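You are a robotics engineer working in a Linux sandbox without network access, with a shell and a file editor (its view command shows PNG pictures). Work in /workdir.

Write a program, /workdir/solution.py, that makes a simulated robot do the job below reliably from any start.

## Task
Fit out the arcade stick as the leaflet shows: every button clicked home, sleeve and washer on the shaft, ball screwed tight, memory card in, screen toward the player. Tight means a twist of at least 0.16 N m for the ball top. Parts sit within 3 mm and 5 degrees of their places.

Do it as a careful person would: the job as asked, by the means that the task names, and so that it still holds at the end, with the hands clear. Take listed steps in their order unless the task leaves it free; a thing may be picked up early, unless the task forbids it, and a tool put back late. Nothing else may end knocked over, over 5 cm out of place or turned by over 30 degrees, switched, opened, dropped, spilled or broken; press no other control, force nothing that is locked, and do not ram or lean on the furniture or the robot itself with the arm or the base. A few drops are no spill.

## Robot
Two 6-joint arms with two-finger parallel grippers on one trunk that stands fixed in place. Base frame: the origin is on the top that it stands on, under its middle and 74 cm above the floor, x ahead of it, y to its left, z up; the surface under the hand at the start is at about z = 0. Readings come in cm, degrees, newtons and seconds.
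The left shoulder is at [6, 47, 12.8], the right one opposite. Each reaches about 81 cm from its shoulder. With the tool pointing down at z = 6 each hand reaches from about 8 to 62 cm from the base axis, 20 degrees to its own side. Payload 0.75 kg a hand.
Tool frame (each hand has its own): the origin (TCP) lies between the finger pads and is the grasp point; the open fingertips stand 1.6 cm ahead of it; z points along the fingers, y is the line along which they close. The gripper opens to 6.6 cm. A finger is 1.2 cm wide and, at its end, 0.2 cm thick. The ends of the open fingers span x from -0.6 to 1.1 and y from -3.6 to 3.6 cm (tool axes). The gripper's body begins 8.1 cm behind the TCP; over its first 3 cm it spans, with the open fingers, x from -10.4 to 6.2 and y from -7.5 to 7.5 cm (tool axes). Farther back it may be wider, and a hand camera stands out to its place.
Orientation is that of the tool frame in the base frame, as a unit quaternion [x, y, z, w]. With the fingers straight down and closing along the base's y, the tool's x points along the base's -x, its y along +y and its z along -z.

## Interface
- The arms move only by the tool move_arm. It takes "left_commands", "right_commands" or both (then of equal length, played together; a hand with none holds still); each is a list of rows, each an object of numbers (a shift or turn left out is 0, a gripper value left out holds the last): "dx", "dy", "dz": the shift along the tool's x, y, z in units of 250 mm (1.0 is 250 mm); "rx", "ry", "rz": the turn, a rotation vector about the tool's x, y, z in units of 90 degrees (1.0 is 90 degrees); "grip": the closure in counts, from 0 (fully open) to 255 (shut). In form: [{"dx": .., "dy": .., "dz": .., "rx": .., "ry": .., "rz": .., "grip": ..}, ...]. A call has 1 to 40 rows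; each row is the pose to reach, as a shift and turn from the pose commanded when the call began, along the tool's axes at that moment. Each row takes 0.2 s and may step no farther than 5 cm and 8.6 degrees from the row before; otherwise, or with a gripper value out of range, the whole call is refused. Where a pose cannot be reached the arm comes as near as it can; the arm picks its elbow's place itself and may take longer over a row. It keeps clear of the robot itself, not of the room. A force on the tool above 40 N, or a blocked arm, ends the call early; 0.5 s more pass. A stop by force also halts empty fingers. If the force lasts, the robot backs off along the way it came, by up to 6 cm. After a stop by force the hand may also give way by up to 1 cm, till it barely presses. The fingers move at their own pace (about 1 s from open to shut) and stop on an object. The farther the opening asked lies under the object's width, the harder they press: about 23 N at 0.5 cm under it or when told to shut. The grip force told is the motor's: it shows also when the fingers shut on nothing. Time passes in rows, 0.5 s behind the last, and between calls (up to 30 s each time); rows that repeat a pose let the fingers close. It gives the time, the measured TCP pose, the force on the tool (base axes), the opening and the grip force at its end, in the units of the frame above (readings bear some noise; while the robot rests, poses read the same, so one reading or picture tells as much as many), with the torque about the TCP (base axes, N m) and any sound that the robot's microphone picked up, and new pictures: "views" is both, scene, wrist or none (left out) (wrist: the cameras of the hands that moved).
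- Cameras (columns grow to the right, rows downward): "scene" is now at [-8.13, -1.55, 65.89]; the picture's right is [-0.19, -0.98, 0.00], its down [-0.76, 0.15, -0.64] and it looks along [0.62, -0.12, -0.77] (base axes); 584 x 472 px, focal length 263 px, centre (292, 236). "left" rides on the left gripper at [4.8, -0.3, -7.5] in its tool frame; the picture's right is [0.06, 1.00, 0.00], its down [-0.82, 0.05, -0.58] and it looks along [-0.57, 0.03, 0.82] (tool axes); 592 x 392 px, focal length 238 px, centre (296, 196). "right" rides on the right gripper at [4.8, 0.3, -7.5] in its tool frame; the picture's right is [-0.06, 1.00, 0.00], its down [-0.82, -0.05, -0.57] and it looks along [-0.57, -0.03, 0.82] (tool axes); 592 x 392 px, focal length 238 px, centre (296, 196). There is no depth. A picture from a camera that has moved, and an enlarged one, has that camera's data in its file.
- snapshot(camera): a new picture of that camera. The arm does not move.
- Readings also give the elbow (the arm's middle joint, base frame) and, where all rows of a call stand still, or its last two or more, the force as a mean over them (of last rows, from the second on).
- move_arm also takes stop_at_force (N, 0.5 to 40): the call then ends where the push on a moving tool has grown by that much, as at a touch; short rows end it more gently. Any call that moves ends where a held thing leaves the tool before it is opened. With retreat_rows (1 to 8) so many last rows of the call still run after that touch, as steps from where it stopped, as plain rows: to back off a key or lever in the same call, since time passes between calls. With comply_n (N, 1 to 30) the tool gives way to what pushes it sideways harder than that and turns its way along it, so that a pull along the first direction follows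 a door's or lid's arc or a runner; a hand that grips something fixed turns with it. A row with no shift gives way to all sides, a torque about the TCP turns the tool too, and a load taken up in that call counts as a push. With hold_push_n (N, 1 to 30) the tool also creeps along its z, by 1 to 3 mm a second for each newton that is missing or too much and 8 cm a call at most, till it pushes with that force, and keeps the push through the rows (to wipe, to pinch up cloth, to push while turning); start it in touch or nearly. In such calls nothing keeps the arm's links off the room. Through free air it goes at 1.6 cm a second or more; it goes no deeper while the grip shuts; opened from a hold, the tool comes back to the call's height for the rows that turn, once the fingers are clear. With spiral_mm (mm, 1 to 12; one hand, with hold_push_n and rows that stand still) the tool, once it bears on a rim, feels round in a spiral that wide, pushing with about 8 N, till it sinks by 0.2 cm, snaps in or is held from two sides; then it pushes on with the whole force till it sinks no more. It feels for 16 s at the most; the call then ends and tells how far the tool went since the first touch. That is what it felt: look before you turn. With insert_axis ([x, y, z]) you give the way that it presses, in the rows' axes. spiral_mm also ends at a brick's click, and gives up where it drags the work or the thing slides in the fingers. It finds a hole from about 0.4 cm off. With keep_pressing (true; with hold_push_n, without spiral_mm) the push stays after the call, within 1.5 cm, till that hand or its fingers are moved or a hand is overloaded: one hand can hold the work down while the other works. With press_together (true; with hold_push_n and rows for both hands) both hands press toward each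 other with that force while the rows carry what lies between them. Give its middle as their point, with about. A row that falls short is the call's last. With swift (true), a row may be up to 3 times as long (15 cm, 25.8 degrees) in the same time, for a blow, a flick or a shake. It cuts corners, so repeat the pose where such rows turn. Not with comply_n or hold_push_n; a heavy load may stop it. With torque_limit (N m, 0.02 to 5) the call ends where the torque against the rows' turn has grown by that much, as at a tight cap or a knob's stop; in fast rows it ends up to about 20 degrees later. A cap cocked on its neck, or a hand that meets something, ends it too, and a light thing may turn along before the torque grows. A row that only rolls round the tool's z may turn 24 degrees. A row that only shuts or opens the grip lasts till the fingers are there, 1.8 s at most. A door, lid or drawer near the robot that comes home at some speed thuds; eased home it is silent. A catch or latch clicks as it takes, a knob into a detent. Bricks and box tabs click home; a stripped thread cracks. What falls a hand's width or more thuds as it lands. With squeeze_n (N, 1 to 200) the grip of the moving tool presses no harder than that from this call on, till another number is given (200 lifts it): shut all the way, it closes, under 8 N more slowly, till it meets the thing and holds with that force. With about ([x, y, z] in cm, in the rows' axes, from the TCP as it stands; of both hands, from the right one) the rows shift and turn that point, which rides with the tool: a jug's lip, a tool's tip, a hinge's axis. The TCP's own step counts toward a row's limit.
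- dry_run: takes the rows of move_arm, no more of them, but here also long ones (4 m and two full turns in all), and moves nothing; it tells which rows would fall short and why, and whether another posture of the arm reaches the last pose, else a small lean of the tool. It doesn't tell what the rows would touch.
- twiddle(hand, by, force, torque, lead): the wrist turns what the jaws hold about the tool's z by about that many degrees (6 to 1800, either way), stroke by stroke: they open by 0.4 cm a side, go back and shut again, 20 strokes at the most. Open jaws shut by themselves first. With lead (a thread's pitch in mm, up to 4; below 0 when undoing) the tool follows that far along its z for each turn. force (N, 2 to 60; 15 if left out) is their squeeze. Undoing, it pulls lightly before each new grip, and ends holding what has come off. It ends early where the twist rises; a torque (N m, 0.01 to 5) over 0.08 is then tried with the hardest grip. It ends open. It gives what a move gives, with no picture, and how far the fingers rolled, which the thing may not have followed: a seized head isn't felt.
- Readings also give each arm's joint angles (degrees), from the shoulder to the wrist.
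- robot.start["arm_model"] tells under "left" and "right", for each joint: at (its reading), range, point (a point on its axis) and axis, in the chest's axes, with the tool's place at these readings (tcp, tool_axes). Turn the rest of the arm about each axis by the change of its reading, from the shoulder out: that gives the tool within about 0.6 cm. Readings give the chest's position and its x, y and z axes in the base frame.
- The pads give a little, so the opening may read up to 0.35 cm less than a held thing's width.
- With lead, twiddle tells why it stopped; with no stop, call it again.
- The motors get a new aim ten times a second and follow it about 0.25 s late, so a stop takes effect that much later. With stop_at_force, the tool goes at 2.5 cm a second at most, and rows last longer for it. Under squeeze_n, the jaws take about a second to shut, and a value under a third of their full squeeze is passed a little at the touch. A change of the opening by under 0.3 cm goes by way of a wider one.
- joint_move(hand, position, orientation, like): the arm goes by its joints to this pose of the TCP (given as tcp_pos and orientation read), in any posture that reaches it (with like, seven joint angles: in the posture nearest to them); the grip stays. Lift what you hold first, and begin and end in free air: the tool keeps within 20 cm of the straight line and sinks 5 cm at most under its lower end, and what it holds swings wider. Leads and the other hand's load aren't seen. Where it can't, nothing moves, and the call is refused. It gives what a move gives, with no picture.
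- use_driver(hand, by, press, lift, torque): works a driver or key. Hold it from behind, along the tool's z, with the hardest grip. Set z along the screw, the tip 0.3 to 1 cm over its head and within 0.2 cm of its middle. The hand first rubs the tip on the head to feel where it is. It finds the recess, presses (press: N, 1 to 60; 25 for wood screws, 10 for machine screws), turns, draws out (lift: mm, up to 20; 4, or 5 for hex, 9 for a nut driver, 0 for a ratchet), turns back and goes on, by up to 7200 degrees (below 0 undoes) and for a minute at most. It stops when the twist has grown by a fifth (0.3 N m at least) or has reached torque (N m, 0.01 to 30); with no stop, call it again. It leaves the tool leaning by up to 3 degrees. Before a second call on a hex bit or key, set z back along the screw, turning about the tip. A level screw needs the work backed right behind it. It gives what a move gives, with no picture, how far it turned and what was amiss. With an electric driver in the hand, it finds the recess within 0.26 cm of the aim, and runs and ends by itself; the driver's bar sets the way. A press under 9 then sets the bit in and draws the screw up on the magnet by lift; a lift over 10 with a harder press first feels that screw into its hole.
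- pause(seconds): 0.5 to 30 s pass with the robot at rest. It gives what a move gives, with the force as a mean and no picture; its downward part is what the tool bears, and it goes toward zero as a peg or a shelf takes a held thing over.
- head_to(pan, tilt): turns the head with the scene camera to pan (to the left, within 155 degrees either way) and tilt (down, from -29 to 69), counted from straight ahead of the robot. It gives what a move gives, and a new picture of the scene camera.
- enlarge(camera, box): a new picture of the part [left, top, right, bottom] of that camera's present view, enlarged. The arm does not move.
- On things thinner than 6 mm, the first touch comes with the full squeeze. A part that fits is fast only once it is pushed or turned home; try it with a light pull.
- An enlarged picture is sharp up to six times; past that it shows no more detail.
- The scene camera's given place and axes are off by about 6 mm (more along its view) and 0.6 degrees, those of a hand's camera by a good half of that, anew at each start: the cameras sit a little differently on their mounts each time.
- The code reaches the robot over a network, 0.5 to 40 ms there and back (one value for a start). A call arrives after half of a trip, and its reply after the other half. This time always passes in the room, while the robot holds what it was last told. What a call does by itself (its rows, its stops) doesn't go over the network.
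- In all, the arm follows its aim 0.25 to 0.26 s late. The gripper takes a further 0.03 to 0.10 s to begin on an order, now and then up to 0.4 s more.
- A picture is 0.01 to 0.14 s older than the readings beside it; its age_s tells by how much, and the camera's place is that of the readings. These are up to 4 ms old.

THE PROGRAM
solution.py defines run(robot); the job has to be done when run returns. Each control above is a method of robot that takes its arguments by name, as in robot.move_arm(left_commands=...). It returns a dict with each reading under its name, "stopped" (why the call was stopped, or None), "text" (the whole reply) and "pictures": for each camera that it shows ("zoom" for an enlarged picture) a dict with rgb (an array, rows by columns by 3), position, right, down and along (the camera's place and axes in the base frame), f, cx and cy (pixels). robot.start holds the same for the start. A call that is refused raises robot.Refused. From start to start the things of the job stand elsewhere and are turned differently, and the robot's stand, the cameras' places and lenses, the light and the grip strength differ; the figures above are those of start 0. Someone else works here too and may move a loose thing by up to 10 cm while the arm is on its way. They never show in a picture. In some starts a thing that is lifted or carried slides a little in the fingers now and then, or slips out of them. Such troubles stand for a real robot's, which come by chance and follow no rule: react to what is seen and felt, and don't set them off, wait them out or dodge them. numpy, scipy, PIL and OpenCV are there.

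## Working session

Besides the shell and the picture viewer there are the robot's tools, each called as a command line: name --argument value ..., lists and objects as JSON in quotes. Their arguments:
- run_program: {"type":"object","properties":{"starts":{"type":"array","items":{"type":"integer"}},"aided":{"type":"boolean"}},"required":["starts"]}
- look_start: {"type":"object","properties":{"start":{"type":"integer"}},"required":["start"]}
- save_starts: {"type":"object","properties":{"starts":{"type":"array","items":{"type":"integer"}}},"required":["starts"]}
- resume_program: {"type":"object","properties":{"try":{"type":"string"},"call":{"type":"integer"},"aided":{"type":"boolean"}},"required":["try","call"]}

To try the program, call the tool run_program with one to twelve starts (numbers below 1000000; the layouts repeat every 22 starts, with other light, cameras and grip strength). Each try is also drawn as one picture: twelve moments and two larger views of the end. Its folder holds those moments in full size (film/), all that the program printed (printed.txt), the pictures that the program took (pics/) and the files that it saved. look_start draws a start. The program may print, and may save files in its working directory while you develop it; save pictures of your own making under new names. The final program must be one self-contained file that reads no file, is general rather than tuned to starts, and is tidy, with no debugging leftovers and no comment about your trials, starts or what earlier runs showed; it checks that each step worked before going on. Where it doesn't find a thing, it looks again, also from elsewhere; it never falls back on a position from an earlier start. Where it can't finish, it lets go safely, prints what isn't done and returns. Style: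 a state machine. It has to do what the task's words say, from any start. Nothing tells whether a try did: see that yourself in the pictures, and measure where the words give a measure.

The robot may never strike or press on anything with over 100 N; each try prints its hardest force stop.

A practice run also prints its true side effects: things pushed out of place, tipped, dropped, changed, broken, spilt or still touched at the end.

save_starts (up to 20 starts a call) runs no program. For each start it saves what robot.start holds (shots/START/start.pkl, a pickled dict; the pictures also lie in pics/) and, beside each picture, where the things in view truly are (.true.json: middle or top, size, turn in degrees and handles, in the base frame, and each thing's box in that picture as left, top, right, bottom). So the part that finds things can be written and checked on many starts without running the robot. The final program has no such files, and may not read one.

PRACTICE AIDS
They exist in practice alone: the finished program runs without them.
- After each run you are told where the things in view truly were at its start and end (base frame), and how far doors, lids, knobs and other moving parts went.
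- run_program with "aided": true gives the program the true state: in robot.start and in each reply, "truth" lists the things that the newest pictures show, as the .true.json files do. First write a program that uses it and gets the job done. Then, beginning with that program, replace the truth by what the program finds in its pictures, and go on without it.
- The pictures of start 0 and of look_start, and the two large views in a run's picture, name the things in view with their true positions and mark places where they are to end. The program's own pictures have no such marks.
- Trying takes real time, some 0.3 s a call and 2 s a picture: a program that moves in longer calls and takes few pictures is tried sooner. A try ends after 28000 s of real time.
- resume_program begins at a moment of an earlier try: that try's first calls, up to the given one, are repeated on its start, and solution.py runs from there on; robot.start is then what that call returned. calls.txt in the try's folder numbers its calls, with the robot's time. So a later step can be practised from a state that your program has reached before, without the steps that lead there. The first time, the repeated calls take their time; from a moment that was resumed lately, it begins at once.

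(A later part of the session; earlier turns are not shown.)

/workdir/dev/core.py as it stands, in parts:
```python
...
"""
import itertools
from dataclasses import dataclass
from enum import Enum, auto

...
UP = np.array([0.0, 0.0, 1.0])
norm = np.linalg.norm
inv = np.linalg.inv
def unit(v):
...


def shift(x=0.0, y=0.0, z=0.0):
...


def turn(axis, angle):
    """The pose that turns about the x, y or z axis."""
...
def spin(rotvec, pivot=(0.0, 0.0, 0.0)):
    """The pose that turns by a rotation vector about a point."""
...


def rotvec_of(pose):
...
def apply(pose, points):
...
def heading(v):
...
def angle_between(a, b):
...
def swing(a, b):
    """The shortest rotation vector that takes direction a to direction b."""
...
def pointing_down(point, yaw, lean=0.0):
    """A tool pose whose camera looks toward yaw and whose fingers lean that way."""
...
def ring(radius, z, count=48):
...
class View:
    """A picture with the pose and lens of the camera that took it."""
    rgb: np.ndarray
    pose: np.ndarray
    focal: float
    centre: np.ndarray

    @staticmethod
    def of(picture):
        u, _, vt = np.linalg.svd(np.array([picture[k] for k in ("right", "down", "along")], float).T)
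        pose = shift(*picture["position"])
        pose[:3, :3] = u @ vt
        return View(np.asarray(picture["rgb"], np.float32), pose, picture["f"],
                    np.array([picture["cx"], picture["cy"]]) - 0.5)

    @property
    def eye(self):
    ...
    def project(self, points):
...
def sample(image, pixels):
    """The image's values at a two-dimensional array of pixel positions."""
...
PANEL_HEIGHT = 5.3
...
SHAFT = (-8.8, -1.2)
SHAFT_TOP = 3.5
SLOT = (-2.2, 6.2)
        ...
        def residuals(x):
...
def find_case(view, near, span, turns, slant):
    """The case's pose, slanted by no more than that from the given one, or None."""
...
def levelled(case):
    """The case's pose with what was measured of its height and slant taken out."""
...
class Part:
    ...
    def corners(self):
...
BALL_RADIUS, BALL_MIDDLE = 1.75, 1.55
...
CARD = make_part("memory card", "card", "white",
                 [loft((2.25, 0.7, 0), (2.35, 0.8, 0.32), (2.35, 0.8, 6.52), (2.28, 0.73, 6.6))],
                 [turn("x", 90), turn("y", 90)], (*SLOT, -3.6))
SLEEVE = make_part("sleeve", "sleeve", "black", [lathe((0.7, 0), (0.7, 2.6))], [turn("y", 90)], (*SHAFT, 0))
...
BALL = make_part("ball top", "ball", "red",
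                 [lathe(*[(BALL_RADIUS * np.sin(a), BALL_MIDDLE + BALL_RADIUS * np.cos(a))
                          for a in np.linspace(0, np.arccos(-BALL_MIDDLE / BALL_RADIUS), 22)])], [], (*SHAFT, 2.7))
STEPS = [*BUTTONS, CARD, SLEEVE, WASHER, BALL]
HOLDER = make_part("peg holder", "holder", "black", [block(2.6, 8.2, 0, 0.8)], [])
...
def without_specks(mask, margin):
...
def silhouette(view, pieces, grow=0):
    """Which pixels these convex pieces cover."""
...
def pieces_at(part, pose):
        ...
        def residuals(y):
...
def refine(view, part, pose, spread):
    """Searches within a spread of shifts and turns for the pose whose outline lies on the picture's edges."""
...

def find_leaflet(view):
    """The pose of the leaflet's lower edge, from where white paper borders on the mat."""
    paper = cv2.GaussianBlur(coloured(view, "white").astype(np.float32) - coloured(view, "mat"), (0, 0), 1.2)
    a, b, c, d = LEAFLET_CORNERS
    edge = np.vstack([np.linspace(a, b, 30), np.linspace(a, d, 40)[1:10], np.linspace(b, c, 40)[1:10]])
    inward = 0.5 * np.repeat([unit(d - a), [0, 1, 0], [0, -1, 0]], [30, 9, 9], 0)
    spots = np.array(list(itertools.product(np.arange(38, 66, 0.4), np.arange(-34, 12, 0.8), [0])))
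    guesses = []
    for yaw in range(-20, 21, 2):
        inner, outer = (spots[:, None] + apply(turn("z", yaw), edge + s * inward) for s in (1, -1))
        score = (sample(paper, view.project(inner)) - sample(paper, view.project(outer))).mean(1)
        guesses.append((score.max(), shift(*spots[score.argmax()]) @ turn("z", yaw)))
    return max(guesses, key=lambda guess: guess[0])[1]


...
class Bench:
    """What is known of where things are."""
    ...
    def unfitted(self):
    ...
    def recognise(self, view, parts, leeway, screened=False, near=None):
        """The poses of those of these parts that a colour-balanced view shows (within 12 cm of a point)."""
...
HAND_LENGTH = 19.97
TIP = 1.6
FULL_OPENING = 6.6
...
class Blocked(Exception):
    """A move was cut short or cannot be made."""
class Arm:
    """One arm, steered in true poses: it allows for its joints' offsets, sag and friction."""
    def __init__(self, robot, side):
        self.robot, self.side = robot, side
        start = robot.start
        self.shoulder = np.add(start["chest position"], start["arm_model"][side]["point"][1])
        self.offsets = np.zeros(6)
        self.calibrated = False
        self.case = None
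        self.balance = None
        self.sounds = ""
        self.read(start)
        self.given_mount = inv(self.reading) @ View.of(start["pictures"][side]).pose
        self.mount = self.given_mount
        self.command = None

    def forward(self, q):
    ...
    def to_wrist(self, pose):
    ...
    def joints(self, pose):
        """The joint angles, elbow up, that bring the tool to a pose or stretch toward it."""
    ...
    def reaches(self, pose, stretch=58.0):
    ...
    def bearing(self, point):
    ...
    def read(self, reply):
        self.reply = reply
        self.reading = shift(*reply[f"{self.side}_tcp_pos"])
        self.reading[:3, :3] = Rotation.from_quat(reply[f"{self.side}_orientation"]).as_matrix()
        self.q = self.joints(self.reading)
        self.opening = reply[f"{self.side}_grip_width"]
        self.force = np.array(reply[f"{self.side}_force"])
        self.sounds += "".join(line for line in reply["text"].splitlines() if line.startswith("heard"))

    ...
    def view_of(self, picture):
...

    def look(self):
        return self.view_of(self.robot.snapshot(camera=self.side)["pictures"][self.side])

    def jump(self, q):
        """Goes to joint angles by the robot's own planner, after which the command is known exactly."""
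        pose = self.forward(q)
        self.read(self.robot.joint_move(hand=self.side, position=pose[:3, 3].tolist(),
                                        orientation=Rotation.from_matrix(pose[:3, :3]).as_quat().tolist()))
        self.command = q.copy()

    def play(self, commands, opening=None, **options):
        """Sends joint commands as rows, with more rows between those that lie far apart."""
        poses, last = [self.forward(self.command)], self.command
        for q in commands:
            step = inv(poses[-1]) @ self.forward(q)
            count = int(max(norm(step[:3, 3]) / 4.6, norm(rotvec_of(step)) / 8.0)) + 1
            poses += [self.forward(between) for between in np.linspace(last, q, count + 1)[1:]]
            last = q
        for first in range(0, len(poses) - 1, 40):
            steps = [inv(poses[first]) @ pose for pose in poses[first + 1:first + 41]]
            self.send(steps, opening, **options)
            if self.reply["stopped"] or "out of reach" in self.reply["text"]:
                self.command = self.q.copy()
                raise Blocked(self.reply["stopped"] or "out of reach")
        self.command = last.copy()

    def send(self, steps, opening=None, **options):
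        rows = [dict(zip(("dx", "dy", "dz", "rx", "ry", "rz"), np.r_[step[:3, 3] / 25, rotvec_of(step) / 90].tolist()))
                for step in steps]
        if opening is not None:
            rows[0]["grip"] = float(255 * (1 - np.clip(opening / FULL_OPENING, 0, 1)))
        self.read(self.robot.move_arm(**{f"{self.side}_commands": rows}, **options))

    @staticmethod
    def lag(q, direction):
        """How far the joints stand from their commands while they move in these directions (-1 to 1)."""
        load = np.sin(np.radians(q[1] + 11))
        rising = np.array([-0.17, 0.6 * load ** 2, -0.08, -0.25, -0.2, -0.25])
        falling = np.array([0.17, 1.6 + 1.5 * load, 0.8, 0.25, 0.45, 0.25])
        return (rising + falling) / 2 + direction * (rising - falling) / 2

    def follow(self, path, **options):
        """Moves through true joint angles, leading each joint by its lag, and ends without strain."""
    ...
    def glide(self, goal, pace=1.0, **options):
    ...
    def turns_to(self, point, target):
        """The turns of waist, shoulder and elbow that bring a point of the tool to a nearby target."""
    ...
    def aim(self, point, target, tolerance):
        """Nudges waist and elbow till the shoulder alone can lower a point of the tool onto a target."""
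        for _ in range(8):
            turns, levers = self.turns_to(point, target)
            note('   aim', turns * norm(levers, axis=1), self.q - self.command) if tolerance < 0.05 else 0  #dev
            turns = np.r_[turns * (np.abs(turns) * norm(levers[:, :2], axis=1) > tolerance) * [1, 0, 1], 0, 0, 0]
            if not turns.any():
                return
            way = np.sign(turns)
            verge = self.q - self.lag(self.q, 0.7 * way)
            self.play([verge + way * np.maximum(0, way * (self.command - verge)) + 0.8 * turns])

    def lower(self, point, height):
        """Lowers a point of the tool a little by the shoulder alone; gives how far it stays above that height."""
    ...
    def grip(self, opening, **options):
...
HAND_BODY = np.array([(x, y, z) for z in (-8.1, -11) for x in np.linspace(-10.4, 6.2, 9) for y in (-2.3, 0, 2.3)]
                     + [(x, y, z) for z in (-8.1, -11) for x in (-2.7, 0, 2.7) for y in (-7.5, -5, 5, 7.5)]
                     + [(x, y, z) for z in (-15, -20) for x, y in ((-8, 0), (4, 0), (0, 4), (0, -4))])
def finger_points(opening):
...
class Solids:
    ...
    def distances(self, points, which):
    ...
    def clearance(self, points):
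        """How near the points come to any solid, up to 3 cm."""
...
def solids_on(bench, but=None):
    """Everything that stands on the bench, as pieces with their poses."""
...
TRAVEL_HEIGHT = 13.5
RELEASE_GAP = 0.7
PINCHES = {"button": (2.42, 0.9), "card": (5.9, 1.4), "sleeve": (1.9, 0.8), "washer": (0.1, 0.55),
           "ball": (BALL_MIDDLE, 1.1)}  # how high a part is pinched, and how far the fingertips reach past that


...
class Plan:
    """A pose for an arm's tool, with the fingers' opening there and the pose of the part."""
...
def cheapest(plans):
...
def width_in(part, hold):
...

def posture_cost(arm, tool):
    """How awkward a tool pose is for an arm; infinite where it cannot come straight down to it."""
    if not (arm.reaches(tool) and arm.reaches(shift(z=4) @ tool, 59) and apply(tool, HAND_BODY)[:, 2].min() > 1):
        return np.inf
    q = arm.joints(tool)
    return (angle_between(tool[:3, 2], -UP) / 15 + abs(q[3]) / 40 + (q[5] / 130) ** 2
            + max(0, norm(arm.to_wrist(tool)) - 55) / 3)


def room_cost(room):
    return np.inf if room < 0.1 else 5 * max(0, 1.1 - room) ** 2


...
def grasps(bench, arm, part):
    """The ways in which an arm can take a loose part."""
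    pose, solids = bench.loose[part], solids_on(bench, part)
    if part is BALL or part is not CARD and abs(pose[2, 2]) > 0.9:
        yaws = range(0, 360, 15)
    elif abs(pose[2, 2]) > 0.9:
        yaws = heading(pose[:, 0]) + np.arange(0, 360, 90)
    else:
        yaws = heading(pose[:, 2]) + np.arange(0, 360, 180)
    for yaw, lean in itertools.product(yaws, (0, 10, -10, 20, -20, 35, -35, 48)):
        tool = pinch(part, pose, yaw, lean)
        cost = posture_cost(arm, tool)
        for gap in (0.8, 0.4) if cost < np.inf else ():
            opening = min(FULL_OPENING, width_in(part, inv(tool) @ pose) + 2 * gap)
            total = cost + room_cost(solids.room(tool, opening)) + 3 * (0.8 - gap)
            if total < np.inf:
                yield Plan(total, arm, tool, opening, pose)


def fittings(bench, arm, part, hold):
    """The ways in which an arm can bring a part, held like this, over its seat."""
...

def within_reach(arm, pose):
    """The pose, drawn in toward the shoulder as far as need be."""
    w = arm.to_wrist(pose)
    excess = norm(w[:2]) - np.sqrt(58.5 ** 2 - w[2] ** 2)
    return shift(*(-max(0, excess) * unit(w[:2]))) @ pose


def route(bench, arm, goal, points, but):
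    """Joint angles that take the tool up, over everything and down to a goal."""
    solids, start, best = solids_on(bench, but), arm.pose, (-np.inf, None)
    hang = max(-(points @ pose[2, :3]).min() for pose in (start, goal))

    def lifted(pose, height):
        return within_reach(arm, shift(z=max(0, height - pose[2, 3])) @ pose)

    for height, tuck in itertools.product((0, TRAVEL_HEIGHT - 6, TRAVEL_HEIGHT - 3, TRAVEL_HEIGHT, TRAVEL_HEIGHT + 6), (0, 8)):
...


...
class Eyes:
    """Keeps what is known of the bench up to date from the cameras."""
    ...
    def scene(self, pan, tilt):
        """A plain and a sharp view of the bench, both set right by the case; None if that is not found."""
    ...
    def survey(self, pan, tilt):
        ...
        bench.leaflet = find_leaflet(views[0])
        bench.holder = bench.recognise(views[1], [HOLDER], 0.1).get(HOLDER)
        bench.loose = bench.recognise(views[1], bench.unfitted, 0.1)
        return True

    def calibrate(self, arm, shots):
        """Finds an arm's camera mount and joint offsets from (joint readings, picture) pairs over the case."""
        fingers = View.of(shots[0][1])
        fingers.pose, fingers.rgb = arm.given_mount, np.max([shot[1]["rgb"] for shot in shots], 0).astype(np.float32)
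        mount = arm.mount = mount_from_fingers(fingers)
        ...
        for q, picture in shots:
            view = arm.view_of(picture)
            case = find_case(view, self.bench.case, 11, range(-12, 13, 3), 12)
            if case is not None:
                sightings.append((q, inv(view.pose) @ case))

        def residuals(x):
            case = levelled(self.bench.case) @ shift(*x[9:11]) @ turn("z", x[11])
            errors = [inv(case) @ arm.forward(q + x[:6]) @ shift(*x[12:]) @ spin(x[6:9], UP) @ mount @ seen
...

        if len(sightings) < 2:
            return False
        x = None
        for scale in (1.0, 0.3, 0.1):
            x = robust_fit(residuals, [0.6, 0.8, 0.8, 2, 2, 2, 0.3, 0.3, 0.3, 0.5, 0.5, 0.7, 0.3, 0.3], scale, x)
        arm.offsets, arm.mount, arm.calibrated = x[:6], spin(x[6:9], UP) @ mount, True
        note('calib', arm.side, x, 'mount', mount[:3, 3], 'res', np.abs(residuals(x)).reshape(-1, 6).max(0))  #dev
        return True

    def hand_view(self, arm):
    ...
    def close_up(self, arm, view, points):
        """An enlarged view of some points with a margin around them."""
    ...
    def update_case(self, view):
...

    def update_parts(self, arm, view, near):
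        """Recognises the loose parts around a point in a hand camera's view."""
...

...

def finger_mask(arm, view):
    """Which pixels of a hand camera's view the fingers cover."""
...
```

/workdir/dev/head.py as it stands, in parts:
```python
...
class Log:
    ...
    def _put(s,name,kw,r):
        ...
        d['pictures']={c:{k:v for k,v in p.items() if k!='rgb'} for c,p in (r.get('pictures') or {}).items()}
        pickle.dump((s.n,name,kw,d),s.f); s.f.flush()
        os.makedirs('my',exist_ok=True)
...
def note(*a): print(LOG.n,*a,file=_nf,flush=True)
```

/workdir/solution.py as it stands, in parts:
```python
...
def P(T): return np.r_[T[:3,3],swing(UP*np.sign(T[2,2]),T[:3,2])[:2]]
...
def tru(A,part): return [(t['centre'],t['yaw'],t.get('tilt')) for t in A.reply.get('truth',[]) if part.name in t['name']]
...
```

View /tmp/m1.png

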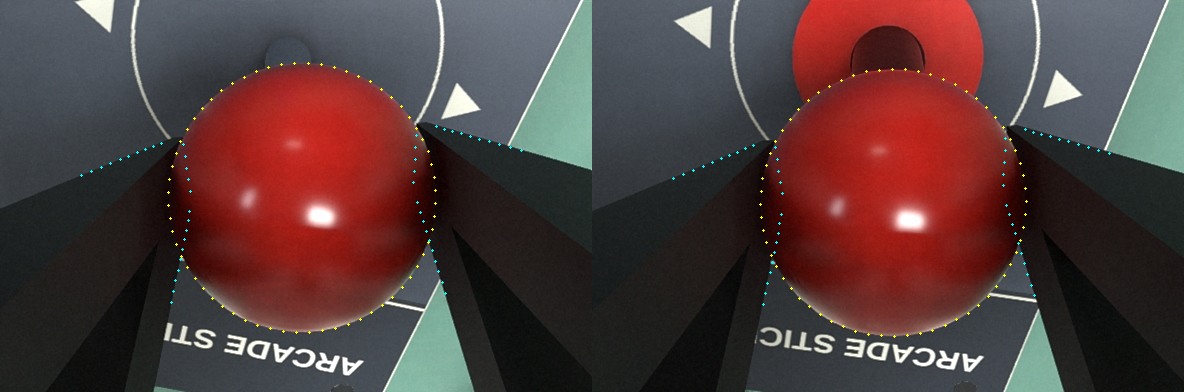

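```bash
cd /workdir && python3 - <<'E'
import re
def sub(f,a,b,n=1):
    s=open(f).read(); assert a in s,(f,a); open(f,'w').write(s.replace(a,b,n))
sub('src/10_geom.py','import itertools\n','import itertools\nfrom collections import Counter\n')
sub('src/10_geom.py','from dataclasses import dataclass','from dataclasses import dataclass, replace')
sub('src/20_panel.py','SHAFT_TOP = 3.5','SHAFT_TOP = 3.55')
# parts
sub('src/30_parts.py','''def find_leaflet(view):''','''def turned_like(part, pose, before):
    """Of the poses in which a part has the same outline, the one nearest to an earlier pose."""
    if part is BALL:
        return shift(*(part.middle(pose) - part.middle(before))) @ before
    twin = pose @ spin([180, 0, 0] if part is SLEEVE else [0, 0, 180], part.middle(np.eye(4)))
    return max((pose, twin), key=lambda option: (option * before)[:3, 0 if part is CARD else 2].sum())


def with_screen(view, pose):
    """The card's pose, turned so that its screen is on the side that the view tells."""
    side = np.sign(apply(inv(pose), view.eye)[1])
    face = np.stack(np.meshgrid(np.linspace(-2.15, 2.15, 44), [0.8 * side], np.linspace(3.6, 6.3, 28)), -1)[0]
    dark, light = np.percentile(sample(view.rgb[..., 0], view.project(apply(pose, face))), [12, 80])
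    note("screen", side, round(dark / light, 2))  #dev
    return pose if (dark < 0.6 * light) == (side < 0) else pose @ turn("z", 180)


def with_hole(view, pose):
    """The ball's pose, turned so that its hole is where the view shows it; None if it shows none."""
    middle = BALL.middle(pose)
    a, b = np.meshgrid(*[np.linspace(-1, 1, 81)] * 2)
    c = np.sqrt(np.maximum(0, 1 - a ** 2 - b ** 2))
    directions = apply(spin(swing(UP, view.eye - middle)), np.stack([a, b, c], -1))
    light = sample(view.rgb.max(2), view.project(middle + BALL_MIDDLE * directions))
    around = cv2.morphologyEx(light * (c > 0.15), cv2.MORPH_CLOSE, np.ones((21, 21)))
    hole = without_specks((light < 0.4 * around) & (around > 50) & (c > 0.25), 1)
    note("hole", hole.sum())  #dev
    return spin(swing(-pose[:3, 2], directions[hole].mean(0)), middle) @ pose if hole.sum() > 25 else None


def find_leaflet(view):''')
# arm
sub('src/40_arm.py','''        self.case = None
''','')
sub('src/40_arm.py','''        self.command = None
''','''        self.command = self.q - self.lag(self.q, 0)
''')
sub('src/40_arm.py','''    def look(self):
        return self.view_of(self.robot.snapshot(camera=self.side)["pictures"][self.side])

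''','')
sub('src/40_arm.py','''    def jump(self, q):
        """Goes to joint angles by the robot's own planner, after which the command is known exactly."""
        pose = self.forward(q)
        self.read(self.robot.joint_move(hand=self.side, position=pose[:3, 3].tolist(),
                                        orientation=Rotation.from_matrix(pose[:3, :3]).as_quat().tolist()))
        self.command = q.copy()
''','''    def jump(self, pose):
        """Goes to a pose by the robot's own planner, after which the command is known exactly."""
        try:
            self.read(self.robot.joint_move(hand=self.side, position=pose[:3, 3].tolist(),
                                            orientation=Rotation.from_matrix(pose[:3, :3]).as_quat().tolist()))
            self.command = self.joints(pose)
        except self.robot.Refused:
            note("jump refused")  #dev
            self.glide(pose, 3)
''')
sub('src/40_arm.py','''        self.sounds +=''','''        self.twist = -np.dot(reply[f"{self.side}_ft_torque"], self.reading[:3, 2])
        self.sounds +=''')
s=open('src/40_arm.py').read()
a=s.index('        for first in range(0, len(poses) - 1, 40):'); b=s.index('    @staticmethod\n    def lag')
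s=s[:a]+'''        for first in range(0, len(poses) - 1, 40):
            if not self.send([inv(poses[first]) @ pose for pose in poses[first + 1:first + 41]], opening, **options):
                raise Blocked(self.reply["stopped"] or "out of reach")
        self.command = last.copy()

    def send(self, steps, opening=None, **options):
        """Sends steps from the commanded pose; False if the call was cut short."""
        rows = [dict(zip(("dx", "dy", "dz", "rx", "ry", "rz"), np.r_[step[:3, 3] / 25, rotvec_of(step) / 90].tolist()))
                for step in steps]
        if opening is not None:
            rows[0]["grip"] = float(255 * (1 - np.clip(opening / FULL_OPENING, 0, 1)))
        self.read(self.robot.move_arm(**{f"{self.side}_commands": rows}, **options))
        if self.reply["stopped"] or "out of reach" in self.reply["text"]:
            self.command = self.q.copy()
            return False
        return True

    def roll(self, angle, **options):
        """Turns the hand about its own axis; False if that was cut short."""
        self.command[5] += angle
        return self.send([turn("z", a) for a in np.linspace(0, angle, int(abs(angle) / 23) + 2)[1:]], **options)

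'''+s[b:]
s=s.replace('''        for _ in range(8):
            turns, levers = self.turns_to(point, target)
            note('   aim', turns * norm(levers, axis=1), self.q - self.command) if tolerance < 0.05 else 0  #dev
            turns = np.r_[turns * (np.abs(turns) * norm(levers[:, :2], axis=1) > tolerance) * [1, 0, 1], 0, 0, 0]
            if not turns.any():
''','''        for _ in range(5):
            turns, levers = self.turns_to(point, target)
            turns = np.r_[turns * (np.abs(turns) * norm(levers[:, :2], axis=1) > tolerance) * [1, 0, 1], 0, 0, 0]
            if not turns.any() or apply(self.pose, point)[2] < target[2] + 0.2:
''')
open('src/40_arm.py','w').write(s)
# planning
s=open('src/50_plan.py').read()
a=s.index('def posture_cost'); b=s.index('def room_cost')
s=s[:a]+'''def posture_cost(arm, tool):
    """How awkward a tool pose is for an arm; infinite where it cannot come straight down to it."""
    if not (arm.reaches(tool, 59.3) and arm.reaches(shift(z=3) @ tool, 60) and apply(tool, HAND_BODY)[:, 2].min() > 0.8):
        return np.inf
    q, stretch = arm.joints(tool), norm(arm.to_wrist(tool))
    return (angle_between(tool[:3, 2], -UP) / 15 + abs(q[3]) / 40 + (q[5] / 130) ** 2
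            + max(0, stretch - 55) / 3 + 2 * max(0, stretch - 57.5))


'''+s[b:]
s=s.replace('''    if part is BALL or part is not CARD and abs(pose[2, 2]) > 0.9:
        yaws = range(0, 360, 15)
    elif abs(pose[2, 2]) > 0.9:
        yaws = heading(pose[:, 0]) + np.arange(0, 360, 90)
    else:
        yaws = heading(pose[:, 2]) + np.arange(0, 360, 180)
    for yaw, lean in itertools.product(yaws, (0, 10, -10, 20, -20, 35, -35, 48)):''','''    if part is BALL or part is not CARD and abs(pose[2, 2]) > 0.9:
        yaws = heading(pose[:, 2]) * (abs(pose[2, 2]) < 0.99) + np.arange(0, 360, 15)
    elif abs(pose[2, 2]) > 0.9:
        yaws = heading(pose[:, 0]) + np.arange(0, 360, 90)
    else:
        yaws = heading(pose[:, 2]) + np.arange(0, 360, 180)
    for yaw, lean in itertools.product(yaws, LEANS):''')
s=s.replace('RELEASE_GAP = 0.7\n','RELEASE_GAP = 0.7\nFIRST_STROKE = 110\nLEANS = (0, 10, -10, 20, -20, 30, 40, -38, 52)\n')
s=s.replace('''        cost = posture_cost(arm, tool)
        if cost < np.inf and (room := solids.room(tool, opening)) > 0.1:
            view''','''        if angle_between(tool[:3, 2], -UP) > (8 if part is BALL else 45):
            return
        cost = posture_cost(arm, tool) + (posture_cost(arm, tool @ turn("z", FIRST_STROKE)) if part is BALL else 0)
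        if cost < np.inf and (room := solids.room(tool, opening)) > 0.1:
            view''')
a=s.index('def within_reach')
s=s[:a]+'''def free_spots(bench, part):
    """Places on the open bench where both arms work well, each with a cost, the best first."""
    solids, spots = solids_on(bench, part), []
    for x, y in itertools.product(range(8, 50, 2), range(-54, 8, 2)):
        room = solids.distances(np.array([[x, y, 0.5], [x, y, 2.5]]), np.s_[:]).min() - part.radius
        if room > 1.5:
            spots.append((abs(norm([x - 6, y + 47]) - 38) / 8 + 0.6 * max(0, 6 - room), np.array([x, y, 0.0])))
    return sorted(spots, key=lambda spot: spot[0])


def placings(bench, arm, part, hold, spots):
    """The ways in which an arm can lay a held part down on one of these spots, upright if it can."""
    solids, opening = solids_on(bench, part), width_in(part, hold) + 2 * RELEASE_GAP
    upright = heading(-hold[[2, 0], 2])
    if part is BALL:
        leans = {np.clip(upright, min(LEANS), max(LEANS)), 0}
    else:
        leans = {(upright + s * angle_between(rest[:3, 2], UP) + 180) % 360 - 180 for rest in part.rests for s in (-1, 1)}
    for lean in (lean for lean in leans if min(LEANS) - 8 < lean < max(LEANS) + 8):
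        reach = 55 + HAND_LENGTH * np.sin(np.radians(abs(lean)))
        near = [spot for spot in spots if norm(spot[1][:2] - arm.shoulder[:2]) < reach]
        for (spot_cost, spot), yaw in itertools.product(near[:24:3], range(0, 360, 30)):
            tool = pointing_down((0, 0, 0), yaw, lean)
            tool[:3, 3] = spot - [*part.middle(tool @ hold)[:2], apply(tool @ hold, part.corners)[:, 2].min()]
            cost = posture_cost(arm, tool) / 2 + spot_cost + angle_between((tool @ hold)[:3, 2], UP) / 8
            if cost < np.inf and (room := solids.room(tool, opening)) > 0.5:
                yield Plan(cost + room_cost(room), arm, tool, opening, tool @ hold)


def pressings(bench, arm, part):
    """The ways in which an arm can set its shut fingertips on top of a seated part."""
    solids, top = solids_on(bench, part), apply(bench.seat(part), part.height * UP)
    for yaw, lean in itertools.product(range(-180, 180, 30), (0, 10, 20, 30, 40)):
        tool = pointing_down(top, heading(-arm.pose[:, 0]) + yaw, lean) @ shift(-0.3, 0, -TIP)
        cost = posture_cost(arm, tool)
        if cost < np.inf:
            yield Plan(cost + room_cost(solids.room(tool, 0) + 0.5) + abs(yaw) / 60, arm, tool, 0, bench.seat(part))


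def viewpoints(bench, arm, point, facing=UP):
    """The poses from which an arm's camera sees a point well, and a surface there that faces that way."""
    solids = solids_on(bench)
    for yaw, lean in itertools.product(range(0, 360, 20), (-15, 0, 20, 40)):
        tool = pointing_down(point, yaw, lean) @ shift(3, 0, -9)
        cost, eye = posture_cost(arm, tool), apply(tool, arm.mount[:3, 3])
        if cost < np.inf and solids.room(tool, FULL_OPENING) > 1.2:
            screened = solids.clearance(np.linspace(point + 4 * unit(eye - point), eye, 12)) < 0.5
            yield Plan(cost / 2 + 5 * (1 - np.dot(unit(eye - point), facing)) + 3 * screened, arm, tool, FULL_OPENING, tool)


'''+s[a:]
s=s.replace('np.sqrt(58.5 ** 2 - w[2] ** 2)','np.sqrt(59.5 ** 2 - w[2] ** 2)')
open('src/50_plan.py','w').write(s)
# eyes
s=open('src/60_eyes.py').read()
s=s.replace('''        bench.loose = bench.recognise(views[1], bench.unfitted, 0.1)
''','''        bench.loose.update(bench.recognise(views[1], bench.unfitted, 0.1))
''')
s=s.replace('''        bench.holder = bench.recognise(views[1], [HOLDER], 0.1).get(HOLDER)
''','''        bench.holder = None
        bench.holder = bench.recognise(views[1], [HOLDER], 0.1).get(HOLDER)
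''')
s=s.replace('''            view = arm.view_of(picture)
            case = find_case(view, self.bench.case, 11, range(-12, 13, 3), 12)
            if case is not None:
                sightings.append((q, inv(view.pose) @ case))
''','''            view = arm.view_of(picture)
            case = find_case(view, self.bench.case, 11, range(-21, 22, 3), 12)
            if case is not None:
                sightings.append((q, inv(view.pose) @ case))
                if norm((case - self.bench.case)[:2, 3]) > 2.5:
                    self.bench.case = levelled(case)
''')
s=s.replace('''        arm.offsets, arm.mount, arm.calibrated = x[:6], spin(x[6:9], UP) @ mount, True
        note('calib', arm.side, x, 'mount', mount[:3, 3], 'res', np.abs(residuals(x)).reshape(-1, 6).max(0))  #dev
        return True
''','''        arm.offsets, arm.mount = x[:6], spin(x[6:9], UP) @ mount
        note('calib', arm.side, x, 'mount', mount[:3, 3], 'res', np.abs(residuals(x)).reshape(-1, 6).max(1))  #dev
        return int((np.abs(residuals(x)).reshape(-1, 6).max(1) < 0.25).sum())
''').replace('''        if len(sightings) < 2:
            return False
''','''        if len(sightings) < 2:
            return 0
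''').replace('''pairs over the case."""''','''pairs over the case.

        Gives the number of pictures that agree with the result."""''')
a=s.index('    def update_parts'); b=s.index('def finger_mask')
s=s[:a]+'''    def update_parts(self, arm, view, near, held=None):
        """Recognises the loose parts around a point in a hand camera's view, past the pieces that are held."""
        bench, screened = self.bench, finger_mask(arm, view) | silhouette(view, held or [], 6)
        found = bench.recognise(view, bench.unfitted[held is not None:], 0.3, screened, near)
        for part, pose in found.items():
            bench.loose[part] = turned_like(part, pose, bench.loose.get(part, pose))
        return found

    def locate(self, arm, view, part, wide):
        """Updates a loose part's pose, widely or closely; False if the view does not show the part."""
        known = not wide or part in self.update_parts(arm, view, self.bench.loose[part][:3, 3])
        spread = [0.2, 0.2, 0.25] if known else [0.6, 0.6, 0.3]
        pose, share = refine(view, part, self.bench.loose[part], [*spread, 0.01, 0.01, 0.01 if part is BALL else 3])
        note("locate", wide, known, P(pose), round(share, 2), tru(arm, part))  #dev
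        if share > 0.35:
            self.bench.loose[part] = pose
        return wide and known or share > (0.4 if known else 0.6)

    def held(self, arm, view, part, hold):
        """The pose of a part in the fingers (tool frame), and the share of its outline that agrees."""
        view = View(view.rgb, arm.mount, view.focal, view.centre)
        spread = np.array([0.35, 0.06, 0.35, *([0.01] * 3 if part is BALL else [1, 5, 1])])
        fit = refine(view, part, hold, spread)
        return fit if fit[1] > 0.65 else max(fit, refine(view, part, hold, 2.2 * spread), key=lambda option: option[1])

    def over_seat(self, view, part, height, leeway):
        """How high a part, expected at about that height, stands over its seat; None if it is not seen there."""
        hidden = max(0, -part.seat[2] - height)
        shown = replace(part, pieces=tuple(np.maximum(piece, [-9, -9, hidden]) for piece in part.pieces))
        pose, share = refine(view, shown, self.bench.seat(part) @ shift(z=height), [0.04, 0.04, leeway, 0.5, 0.5, 0.5])
        note("over_seat", P(inv(self.bench.seat(part)) @ pose), round(share, 2))  #dev
        return (inv(self.bench.seat(part)) @ pose)[2, 3] if share > 0.45 else None


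'''+s[b:]+'\n\n'
open('src/60_eyes.py','w').write(s)
E
cat > src/70_job.py <<'E'
# ---------------------------------------------------------------- the job

PARKING = {"left": pointing_down((30, 44, 26), 0), "right": pointing_down((30, -47, 26), 0)}
HEAD_POSES = ((-20, 58), (-8, 54), (-32, 62))
# Heights of a part's foot over the panel: clear of its seat, where the fit gets close, and where it is let go.
INSERTIONS = {"button": (0, 0, -0.9), "card": (0, 0, -3.3), "sleeve": (SHAFT_TOP, 2.7, 0.3),
              "washer": (SHAFT_TOP, 2.6, 0.8), "ball": (SHAFT_TOP, SHAFT_TOP, SHAFT_TOP)}
NUDGES = np.vstack([np.zeros((2, 3)), ring(0.09, 0, 4), apply(turn("z", 45), ring(0.16, 0, 4))])
LIGHT_SQUEEZE, FULL_SQUEEZE = 8, 200
TIGHT = 0.3  # N m as the wrist reads it, which includes its own friction


class State(Enum):
    PREPARE = auto()
    SURVEY = auto()
    SEARCH = auto()
    CHOOSE = auto()
    CALIBRATE = auto()
    EXAMINE = auto()
    GRASP = auto()
    PUT_DOWN = auto()
    CARRY = auto()
    INSERT = auto()
    PRESS = auto()
    THREAD = auto()
    SCREW = auto()
    TIGHTEN = auto()
    CHECK = auto()
    RECOVER = auto()
    FINISH = auto()
    DONE = auto()


# How often a state may come round for one part before the job is given up.
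PATIENCE = {state: 12 for state in State} | {State.CHOOSE: 80, State.SEARCH: 40, State.INSERT: 30, State.SCREW: 20}


class Job:
    """The state machine. The method named after a state does that step and returns the next state."""

    def __init__(self, robot):
        self.robot, self.bench = robot, Bench()
        self.eyes = Eyes(robot, self.bench)
        self.arms = Arm(robot, "left"), Arm(robot, "right")
        self.arm = self.arms[1]
        self.part = STEPS[0]
        self.plan = None  # where the tool is going
        self.hold = None  # the pose of the part in the tool's frame, while it is held
        self.examined = False  # whether it is known which way the loose part faces
        self.threaded = False
        self.last_seen = None
        self.visits = Counter()

    def run(self):
        state = State.PREPARE
        while state is not State.DONE:
            self.visits[state] += 1
            if self.visits[state] > PATIENCE[state]:
                print(f"{self.part.name}: no progress in {state.name}")
                state = State.DONE if state is State.FINISH else State.FINISH
                continue
            note("==", state.name, self.part.name, self.arm.side, self.arm.reply["clock"])  #dev
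            checkpoint(self, state)  #dev
            try:
                state = getattr(self, state.name.lower())()
            except (Blocked, self.robot.Refused) as trouble:
                print(f"{self.part.name}: {state.name} was cut short ({trouble})")
                note("!! blocked", trouble)  #dev
                state = State.FINISH if state is State.FINISH else State.RECOVER
        left = ", ".join(part.name for part in self.bench.unfitted)
        print(f"Not done: {left}" if left else "The arcade stick is fitted out.")

    # ---- finding the next part

    def prepare(self):
        for arm in self.arms:
            arm.jump(PARKING[arm.side])
        return State.SURVEY

    def survey(self):
        self.park()
        found = self.eyes.survey(*HEAD_POSES[(self.visits[State.SURVEY] - 1) % len(HEAD_POSES)])
        note("survey", found, {p.name[:6]: P(T)[:3].round(1).tolist() for p, T in self.bench.loose.items()})  #dev
        return State.CHOOSE if found else State.SURVEY

    def search(self):
        """Looks at one more of the places that the scene camera sees badly."""
        around_case = [(0, 13), (-9, 13), (9, 13), (-18, 0), (18, 0), (-7, 0), (7, 0), (-7, -13), (7, -13)]
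        places = [*([] if self.last_seen is None else [self.last_seen[:2]]),
                  *(apply(self.bench.case, [*place, 0])[:2] for place in around_case),
                  *itertools.product((48, 30, 14), (-52, -35, -17, 0, 17)), (2, -28), (2, 20)]
        place = np.array([*places[(self.visits[State.SEARCH] - 1) % len(places)], PANEL_HEIGHT])
        plan = self.best(plan for arm in self.arms for plan in viewpoints(self.bench, arm, place))
        if plan is None:
            return State.SEARCH
        if not self.employ(plan.arm):
            return State.CALIBRATE
        self.travel(plan.tool, FULL_OPENING)
        self.eyes.update_parts(self.arm, self.eyes.hand_view(self.arm), place)
        return State.CHOOSE if self.visits[State.SEARCH] % 10 or self.part in self.bench.loose else State.SURVEY

    def choose(self):
        """Picks the arm and the grasp: one that can fit the part, or else one that can lay it down better."""
        bench, part = self.bench, self.part
        if part not in bench.loose:
            return State.SEARCH if self.visits[State.SURVEY] else State.SURVEY
        if part in (CARD, BALL) and not self.examined:
            return State.EXAMINE
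        spots, best = free_spots(bench, part), (np.inf, None)
        for grasp in sorted((plan for arm in self.arms for plan in grasps(bench, arm, part)), key=self.price):
            if self.price(grasp) < best[0]:
                onward = self.onward(grasp.arm, grasp.hold, spots, best[0] - self.price(grasp))[0]
                best = min(best, (self.price(grasp) + onward, grasp), key=lambda option: option[0])
        self.plan = best[1]
        if self.plan is None:
            return self.lose()
        note("choose", round(best[0], 1), self.plan.arm.side, round(self.plan.cost, 1), P(self.plan.tool))  #dev
        return State.GRASP if self.employ(self.plan.arm) else State.CALIBRATE

    def calibrate(self):
        arm, shots = self.arm, []
        over = self.bench.case[:3, 3] + 11 * UP
        spread = 55 if norm(over - arm.shoulder) < 58 else 40
        for yaw in arm.bearing(over) + np.array([-spread, 0, spread]) * (1.2 - 0.2 * self.visits[State.CALIBRATE]):
            self.travel(within_reach(arm, pointing_down(over, yaw) @ shift(5), 57), FULL_OPENING)
            shots.append((arm.q, self.robot.snapshot(camera=arm.side)["pictures"][arm.side]))
        agreeing = self.eyes.calibrate(arm, shots)
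        arm.calibrated = agreeing >= (3 if self.visits[State.CALIBRATE] < 3 else 2)
        return State.CHOOSE if agreeing else State.SURVEY

    def examine(self):
        """Finds out which way the card's screen or the ball's hole faces."""
        bench, part, pose = self.bench, self.part, self.bench.loose[self.part]
        if part is CARD:
            point, sides = apply(pose, 4.5 * UP), [pose[:3, 1], -pose[:3, 1]]
        else:
            point, sides = part.middle(pose), [UP]
        plan = self.best(plan for arm in self.arms for side in sides for plan in viewpoints(bench, arm, point, side))
        if plan is None:
            return self.lose()
        if not self.employ(plan.arm):
            return State.CALIBRATE
        self.travel(plan.tool, FULL_OPENING)
        view = self.eyes.hand_view(self.arm)
        if not self.eyes.locate(self.arm, view, part, wide=True):
            return self.lose()
        if norm(part.middle(bench.loose[part]) - part.middle(pose)) < 3:
            pose = bench.loose[part]
            view = self.eyes.close_up(self.arm, view, apply(pose, part.corners))
            seen = with_screen(view, pose) if part is CARD else with_hole(view, pose)
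            bench.loose[part], self.examined = pose if seen is None else seen, True
            note("examined", round(heading(bench.loose[part][:, 0])), bench.loose[part][:3, 2], tru(self.arm, part))  #dev
        return State.CHOOSE

    # ---- taking it

    def grasp(self):
        bench, arm, part, plan = self.bench, self.arm, self.part, self.plan
        self.travel(within_reach(arm, shift(z=6) @ plan.tool), FULL_OPENING)
        for height in (2.2, 0.4):
            if not self.eyes.locate(arm, self.eyes.hand_view(arm), part, wide=height > 1):
                return self.lose()
            if norm(part.middle(bench.loose[part]) - part.middle(plan.pose)) > 2.5:
                self.examined = False
                return State.CHOOSE
            plan = cheapest(replace(option, cost=option.cost + change / 5) for option in grasps(bench, arm, part)
                            if (change := norm(rotvec_of(inv(plan.tool) @ option.tool))) < 20)
            if plan is None:
                return State.CHOOSE
            arm.glide(shift(z=height) @ plan.tool, opening=plan.opening)
        arm.aim(np.zeros(3), plan.tool[:3, 3], 0.08)
        arm.lower(np.zeros(3), plan.tool[2, 3])
        arm.grip(0, squeeze_n=FULL_SQUEEZE)
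        hold = inv(arm.pose) @ plan.pose
        note("gripped", P(arm.pose) - P(plan.tool), arm.opening, round(width_in(part, hold), 2), "hold", P(hold))  #dev
        if abs(arm.opening + 0.15 - width_in(part, hold)) > 0.55:
            self.let_go(plan.opening)
            return State.CHOOSE
        self.hold, self.last_seen = hold, bench.loose.pop(part)[:3, 3]
        arm.glide(shift(z=3) @ plan.tool)
        return self.next_with_part() if self.check_hold(self.eyes.hand_view(arm)) else State.RECOVER

    def put_down(self):
        bench, arm, part = self.bench, self.arm, self.part
        plan = cheapest(placings(bench, arm, part, self.hold, free_spots(bench, part)))
        if plan is None:
            raise Blocked("no place to lay it down")
        self.travel(shift(z=3) @ plan.tool)
        view = self.eyes.hand_view(arm)
        if not self.check_hold(view):
            return State.RECOVER
        self.eyes.update_parts(arm, view, plan.pose[:3, 3], pieces_at(part, arm.pose @ self.hold))
        if solids_on(bench).clearance(apply(plan.pose, part.corners)) < 0.5:
            return State.PUT_DOWN
        goal = plan.pose @ inv(self.hold)
        arm.glide(shift(z=0.6) @ goal)
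        self.descend(shift(z=-0.8) @ goal, 0.3)
        bench.loose[part], self.examined = arm.pose @ self.hold, False
        note("put", P(bench.loose[part]), bench.loose[part][:3, 2])  #dev
        self.let_go(plan.opening)
        return State.CHOOSE

    # ---- fitting it

    def carry(self):
        self.plan = cheapest(fittings(self.bench, self.arm, self.part, self.hold))
        if self.plan is None:
            return State.PUT_DOWN
        note("carry", round(self.plan.cost, 1), P(self.plan.tool), self.arm.joints(self.plan.tool))  #dev
        self.travel(within_reach(self.arm, self.tool_at(INSERTIONS[self.part.kind][0] + 2.2)))
        return self.look_at_work(close=False) or State.INSERT

    def insert(self):
        """One try at bringing the held part into or onto its seat, aimed a little differently each time."""
        arm, part = self.arm, self.part
        clear, close, free = INSERTIONS[part.kind]
        nudge = NUDGES[(self.visits[State.INSERT] - 1) % len(NUDGES)]
        arm.glide(self.tool_at(clear + 0.6, nudge))
        if (detour := self.look_at_work(close=True)):
            return detour
        if clear > close or norm((self.tool_at(close + 0.55, nudge) - arm.pose)[:3] * [4, 4, 4, 1]) > 0.3:
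            arm.glide(self.tool_at(close + 0.55, nudge), 0.3)
        foot = self.hold[:3, 3]
        target = apply(self.tool_at(close, nudge), foot)
        arm.aim(foot, target, 0.07 if part.kind == "button" else 0.05)
        note("aimed", self.at(), nudge)  #dev
        entered = arm.lower(foot, target[2] - 0.45) < 0.3
        note("lowered", self.at(), arm.force, tru(arm, part))  #dev
        if part is BALL:
            return State.THREAD
        free = max(free, (inv(self.bench.case) @ self.plan.pose)[2, 3])
        if not (entered and self.descend(self.tool_at(free, nudge), 0.5)):
            return State.INSERT if self.visits[State.INSERT] % len(NUDGES) else State.PUT_DOWN
        self.eyes.update_case(self.eyes.hand_view(arm))
        note("in", self.at(), arm.force, tru(arm, part))  #dev
        if norm((inv(self.bench.seat(part)) @ arm.pose @ self.hold)[:2, 3]) > 0.8:
            return State.RECOVER
        self.let_go(self.plan.opening)
        return State.PRESS if part.kind in ("button", "card") else State.CHECK

    def press(self):
        """Pushes a button till it clicks, or the card till it bottoms."""
        arm, part = self.arm, self.part
        tool = cheapest(pressings(self.bench, arm, part)).tool
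        arm.glide(shift(z=3) @ tool, 2, opening=FULL_OPENING)
        view, seat = self.eyes.hand_view(arm), self.bench.seat(part)
        self.eyes.update_case(view)
        if self.eyes.over_seat(view, part, 0.4, 0.5) is None:
            return State.CHECK
        tool = shift(*(self.bench.seat(part) - seat)[:3, 3]) @ tool
        arm.glide(shift(z=2.2) @ tool, opening=0)
        arm.sounds = ""
        arm.glide(shift(z=0.3) @ tool, 0.5)
        step = arm.joints(shift(z=-0.25) @ tool) - arm.joints(tool)
        for _ in range(16):
            note("press", (arm.pose - tool)[:3, 3], arm.force, arm.sounds)  #dev
            if arm.sounds or arm.force[2] > (10 if part is CARD else 28):
                break
            arm.play([arm.command + step])
        home = part is CARD or "snap" in arm.sounds or self.visits[State.PRESS] > 2
        arm.glide(shift(z=3) @ tool)
        return State.CHECK if home else State.PRESS

    def thread(self):
        """Gives the ball its first turn on the stud, and tries with a light pull whether it has caught."""
        arm = self.arm
        start = shift(z=-0.2) @ arm.pose
        arm.follow([arm.joints(start @ spin([0, 0, angle], self.hold[:3, 3]))
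                    for angle in np.linspace(0, FIRST_STROKE, 17)], opening=0, squeeze_n=LIGHT_SQUEEZE)
        note("first stroke", self.at(), arm.force, tru(arm, BALL))  #dev
        arm.glide(shift(z=0.6) @ arm.pose, 0.3)
        view = self.eyes.hand_view(arm)
        self.eyes.update_case(view)
        self.check_hold(view)
        height = (inv(self.bench.seat(BALL)) @ arm.pose @ self.hold)[:3, 3]
        note("pulled", self.at(), arm.force, tru(arm, BALL))  #dev
        self.threaded = height[2] + BALL.seat[2] < SHAFT_TOP + 0.05 and norm(height[:2]) < 0.5
        if self.threaded:
            self.hold = None
            return State.SCREW
        arm.grip(0, squeeze_n=FULL_SQUEEZE)
        return State.CARRY

    def screw(self):
        """One stroke of the wrist with a light grip."""
        height = self.regrip_ball(-150, LIGHT_SQUEEZE)
        if height is None:
            return State.CHECK
        free = self.arm.roll(300, torque_limit=0.12)
        note("stroke", round(height, 2), free, self.arm.twist, self.arm.force, tru(self.arm, BALL))  #dev
        return State.SCREW if free and self.arm.twist < 0.12 and self.visits[State.SCREW] < 10 else State.TIGHTEN

    def tighten(self):
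        """Turns the ball by small steps with the full grip till the twist is there."""
        if self.regrip_ball(-30, FULL_SQUEEZE) is None:
            return State.CHECK
        twists = []
        while len(twists) < 16 and np.sum(np.array(twists) > TIGHT) < 3:
            self.arm.roll(2.5)
            twists.append(self.arm.twist)
        note("twists", np.array(twists), self.arm.sounds, tru(self.arm, BALL))  #dev
        if sorted(twists)[-3] < 0.8 * TIGHT:
            return State.SCREW
        self.let_go(2 * BALL_RADIUS + 1.2)
        return State.CHECK

    def check(self):
        """Looks whether the part sits in its place, and goes on to the next one."""
        bench, arm, part = self.bench, self.arm, self.part
        if self.visits[State.CHECK] % 2:
            arm.grip(FULL_OPENING)
        elif (plan := cheapest(viewpoints(bench, arm, apply(bench.case, [*part.seat[:2], 0])))):
            self.travel(plan.tool)
        view = self.eyes.hand_view(arm)
        height = self.eyes.over_seat(view, part, 0, 0.3) if self.eyes.update_case(view) else None
        note("check", height, tru(arm, part))  #dev
        if height is not None and height < 0.22:
            bench.fitted.append(part)
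            if not bench.unfitted:
                return State.FINISH
            self.part, self.examined, self.last_seen = bench.unfitted[0], False, None
            self.visits.clear()
            return State.CHOOSE
        if self.visits[State.CHECK] % 2:
            return State.CHECK
        if height is not None and part.kind in ("button", "card"):
            return State.PRESS
        self.last_seen, self.threaded = bench.seat(part)[:3, 3], False
        return self.lose()

    # ---- when things go wrong, and the end

    def recover(self):
        """Gets clear after a move was cut short or the part has left the fingers."""
        arm = self.arm
        if self.threaded:
            return State.SCREW
        if self.hold is not None:
            self.last_seen = arm.pose[:3, 3]
        arm.glide(within_reach(arm, shift(z=4) @ arm.pose))
        if self.hold is not None and self.check_hold(self.eyes.hand_view(arm)):
            arm.jump(within_reach(arm, shift(z=3) @ arm.pose))
            return self.next_with_part()
        return self.lose()

    def finish(self):
        if self.hold is not None and self.visits[State.FINISH] < 4:
            self.put_down()
            return State.FINISH
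        if self.threaded and self.arm.opening < 2 * BALL_RADIUS + 0.5:
            self.let_go(2 * BALL_RADIUS + 1.2)
        self.park()
        return State.DONE

    # ---- what the states share

    def price(self, plan):
        return plan.cost + (plan.arm is not self.arm) + (plan.arm.side == "left") * (2 - plan.arm.calibrated)

    def best(self, plans):
        return min(plans, key=self.price, default=None)

    def onward(self, arm, hold, spots, bound=np.inf):
        """The cost of the best thing to do with the part held like this, and the state that does it."""
        options = [(plan.cost, State.CARRY) for plan in fittings(self.bench, arm, self.part, hold)]
        if min([bound, *(cost for cost, _ in options)]) > 5:
            options += [(plan.cost + 5, State.PUT_DOWN) for plan in placings(self.bench, arm, self.part, hold, spots)]
        return min(options, key=lambda option: option[0], default=(np.inf, State.PUT_DOWN))

    def next_with_part(self):
        return self.onward(self.arm, self.hold, free_spots(self.bench, self.part))[1]

    def lose(self):
        """Forgets where the part is, so that it is looked for anew."""
        self.bench.loose.pop(self.part, None)
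        self.hold, self.examined = None, False
        return State.SURVEY

    def employ(self, arm):
        """Makes an arm the working one, with the other out of the way; False if it is yet to be calibrated."""
        if arm is not self.arm:
            self.park()
            self.arm = arm
        return arm.calibrated

    def park(self):
        parking = PARKING[self.arm.side]
        if norm((self.arm.pose - parking)[:3, 3]) > 3:
            self.travel(shift(z=-4) @ parking, FULL_OPENING if self.hold is None else None)
            self.arm.jump(parking)

    def travel(self, goal, opening=None):
        points = [finger_points(max(self.arm.opening, opening or 0)), HAND_BODY]
        if self.hold is not None:
            points.append(apply(self.hold, self.part.corners[::1 + len(self.part.corners) // 60]))
        self.arm.follow(route(self.bench, self.arm, goal, np.vstack(points)), opening=opening)

    def descend(self, goal, step):
        """Goes straight down to a pose in short steps; False if something bears the tool before."""
        drop = self.arm.pose[2, 3] - goal[2, 3]
        for height in np.linspace(drop, 0, int(np.ceil(drop / step)) + 1)[1:] if drop > 0.1 else ():
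            self.arm.glide(shift(*height * self.bench.case[:3, 2]) @ goal, 0.3)
            note("  down", round(height, 2), round(self.arm.pose[2, 3] - goal[2, 3] - height, 2), self.arm.force)  #dev
            if self.arm.pose[2, 3] - goal[2, 3] - height > 0.35:
                return False
        return True

    def let_go(self, opening):
        self.arm.grip(opening)
        self.hold = None
        self.arm.glide(within_reach(self.arm, shift(z=3.5) @ self.arm.pose, 60))

    def tool_at(self, height, nudge=(0, 0, 0)):
        """The tool pose that brings the held part's foot to that height over the panel, in line with its seat."""
        yaw = 0 if self.part is CARD else heading((inv(self.bench.case) @ self.plan.pose)[:, 0])
        return self.bench.case @ shift(*self.part.seat[:2], height) @ shift(*nudge) @ turn("z", yaw) @ inv(self.hold)

    def check_hold(self, view):
        """Measures how the part lies in the fingers; False if it has left them."""
        if self.arm.opening < 0.8:
            return False
        hold, share = self.eyes.held(self.arm, view, self.part, self.hold)
        note("held", P(hold), round(share, 2), self.arm.opening); keep_held(self.arm, hold, self.part)  #dev
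        if share > 0.4:
            self.hold = hold
        return True

    def look_at_work(self, close):
        """Measures the case and the held part anew; gives the state to go to if the way down is not free."""
        arm, seat = self.arm, self.bench.seat(self.part)
        view = self.eyes.hand_view(arm)
        if not self.eyes.update_case(view):
            self.park()
            self.eyes.scene(*HEAD_POSES[0])
            return State.CARRY
        if close:
            view = self.eyes.close_up(arm, view, apply(arm.pose @ self.hold, self.part.corners))
        if not self.check_hold(view):
            return State.RECOVER
        if norm((self.bench.seat(self.part) - seat)[:3, 3]) > 1.5 or posture_cost(arm, self.tool_at(self.part.seat[2])) == np.inf:
            return State.CARRY
        return None
    def at(self): return P(inv(self.bench.case @ shift(*self.part.seat[:2])) @ self.arm.pose @ self.hold)  #dev


def run(robot):
    robot = Log(robot)  #dev
    Job(robot).run()
E
python3 - <<'E'
def sub(f,a,b,n=1):
    s=open(f).read(); assert a in s,(f,a); open(f,'w').write(s.replace(a,b,n))
f='/workdir/src/50_plan.py'
sub(f,'def within_reach(arm, pose):','def within_reach(arm, pose, stretch=59.0):')
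sub(f,'np.sqrt(59.5 ** 2 - w[2] ** 2)','np.sqrt(stretch ** 2 - w[2] ** 2)')
sub(f,'def route(bench, arm, goal, points, but):','def route(bench, arm, goal, points):')
sub(f,'solids, start, best = solids_on(bench, but), arm.pose','solids, start, best = solids_on(bench), arm.pose')
f='/workdir/dev/head.py'
sub(f,"        pickle.dump((s.n","        s.truth=r.get('truth') or getattr(s,'truth',[])\n        pickle.dump((s.n")
open(f,'a').write('''def tru(A,part): return [(t['centre'],t['yaw'],t.get('tilt')) for t in LOG.truth if part.name in t['name']]
def keep_held(A,hold,part): pickle.dump((A.mount,hold,A.opening,part.name),open(f'my/{LOG.n:04d}.pkl','wb'))
_cf=open('states.pkl','wb')
def checkpoint(j,state):
    b=j.bench
    pickle.dump(dict(n=LOG.n,state=state.name,part=j.part.name,side=j.arm.side,hold=j.hold,case=b.case,leaflet=b.leaflet,holder=b.holder,loose={p.name:T for p,T in b.loose.items()},fitted=[p.name for p in b.fitted],
      arms={a.side:{k:getattr(a,k) for k in ('offsets','calibrated','balance','mount','given_mount','command','q','shoulder','opening')} for a in j.arms}),_cf); _cf.flush()
''')
E
cat > build.sh <<'E'
#!/bin/bash
# build.sh dev [tail.py] : development build with logging; build.sh : the plain build (lines marked #dev are left out)
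cd /workdir; cat src/*.py > dev/core.py
if [ -n "$1" ]; then shift; cp dev/core.py solution.py; printf '\n\n' >> solution.py; cat dev/head.py "$@" >> solution.py; else grep -v '#dev' dev/core.py > solution.py; fi
python3 -m py_compile solution.py
E
./build.sh dev; python3 -m pyflakes solution.py 2>&1 | head
```

```text
python3.13: No module named pyflakes
```

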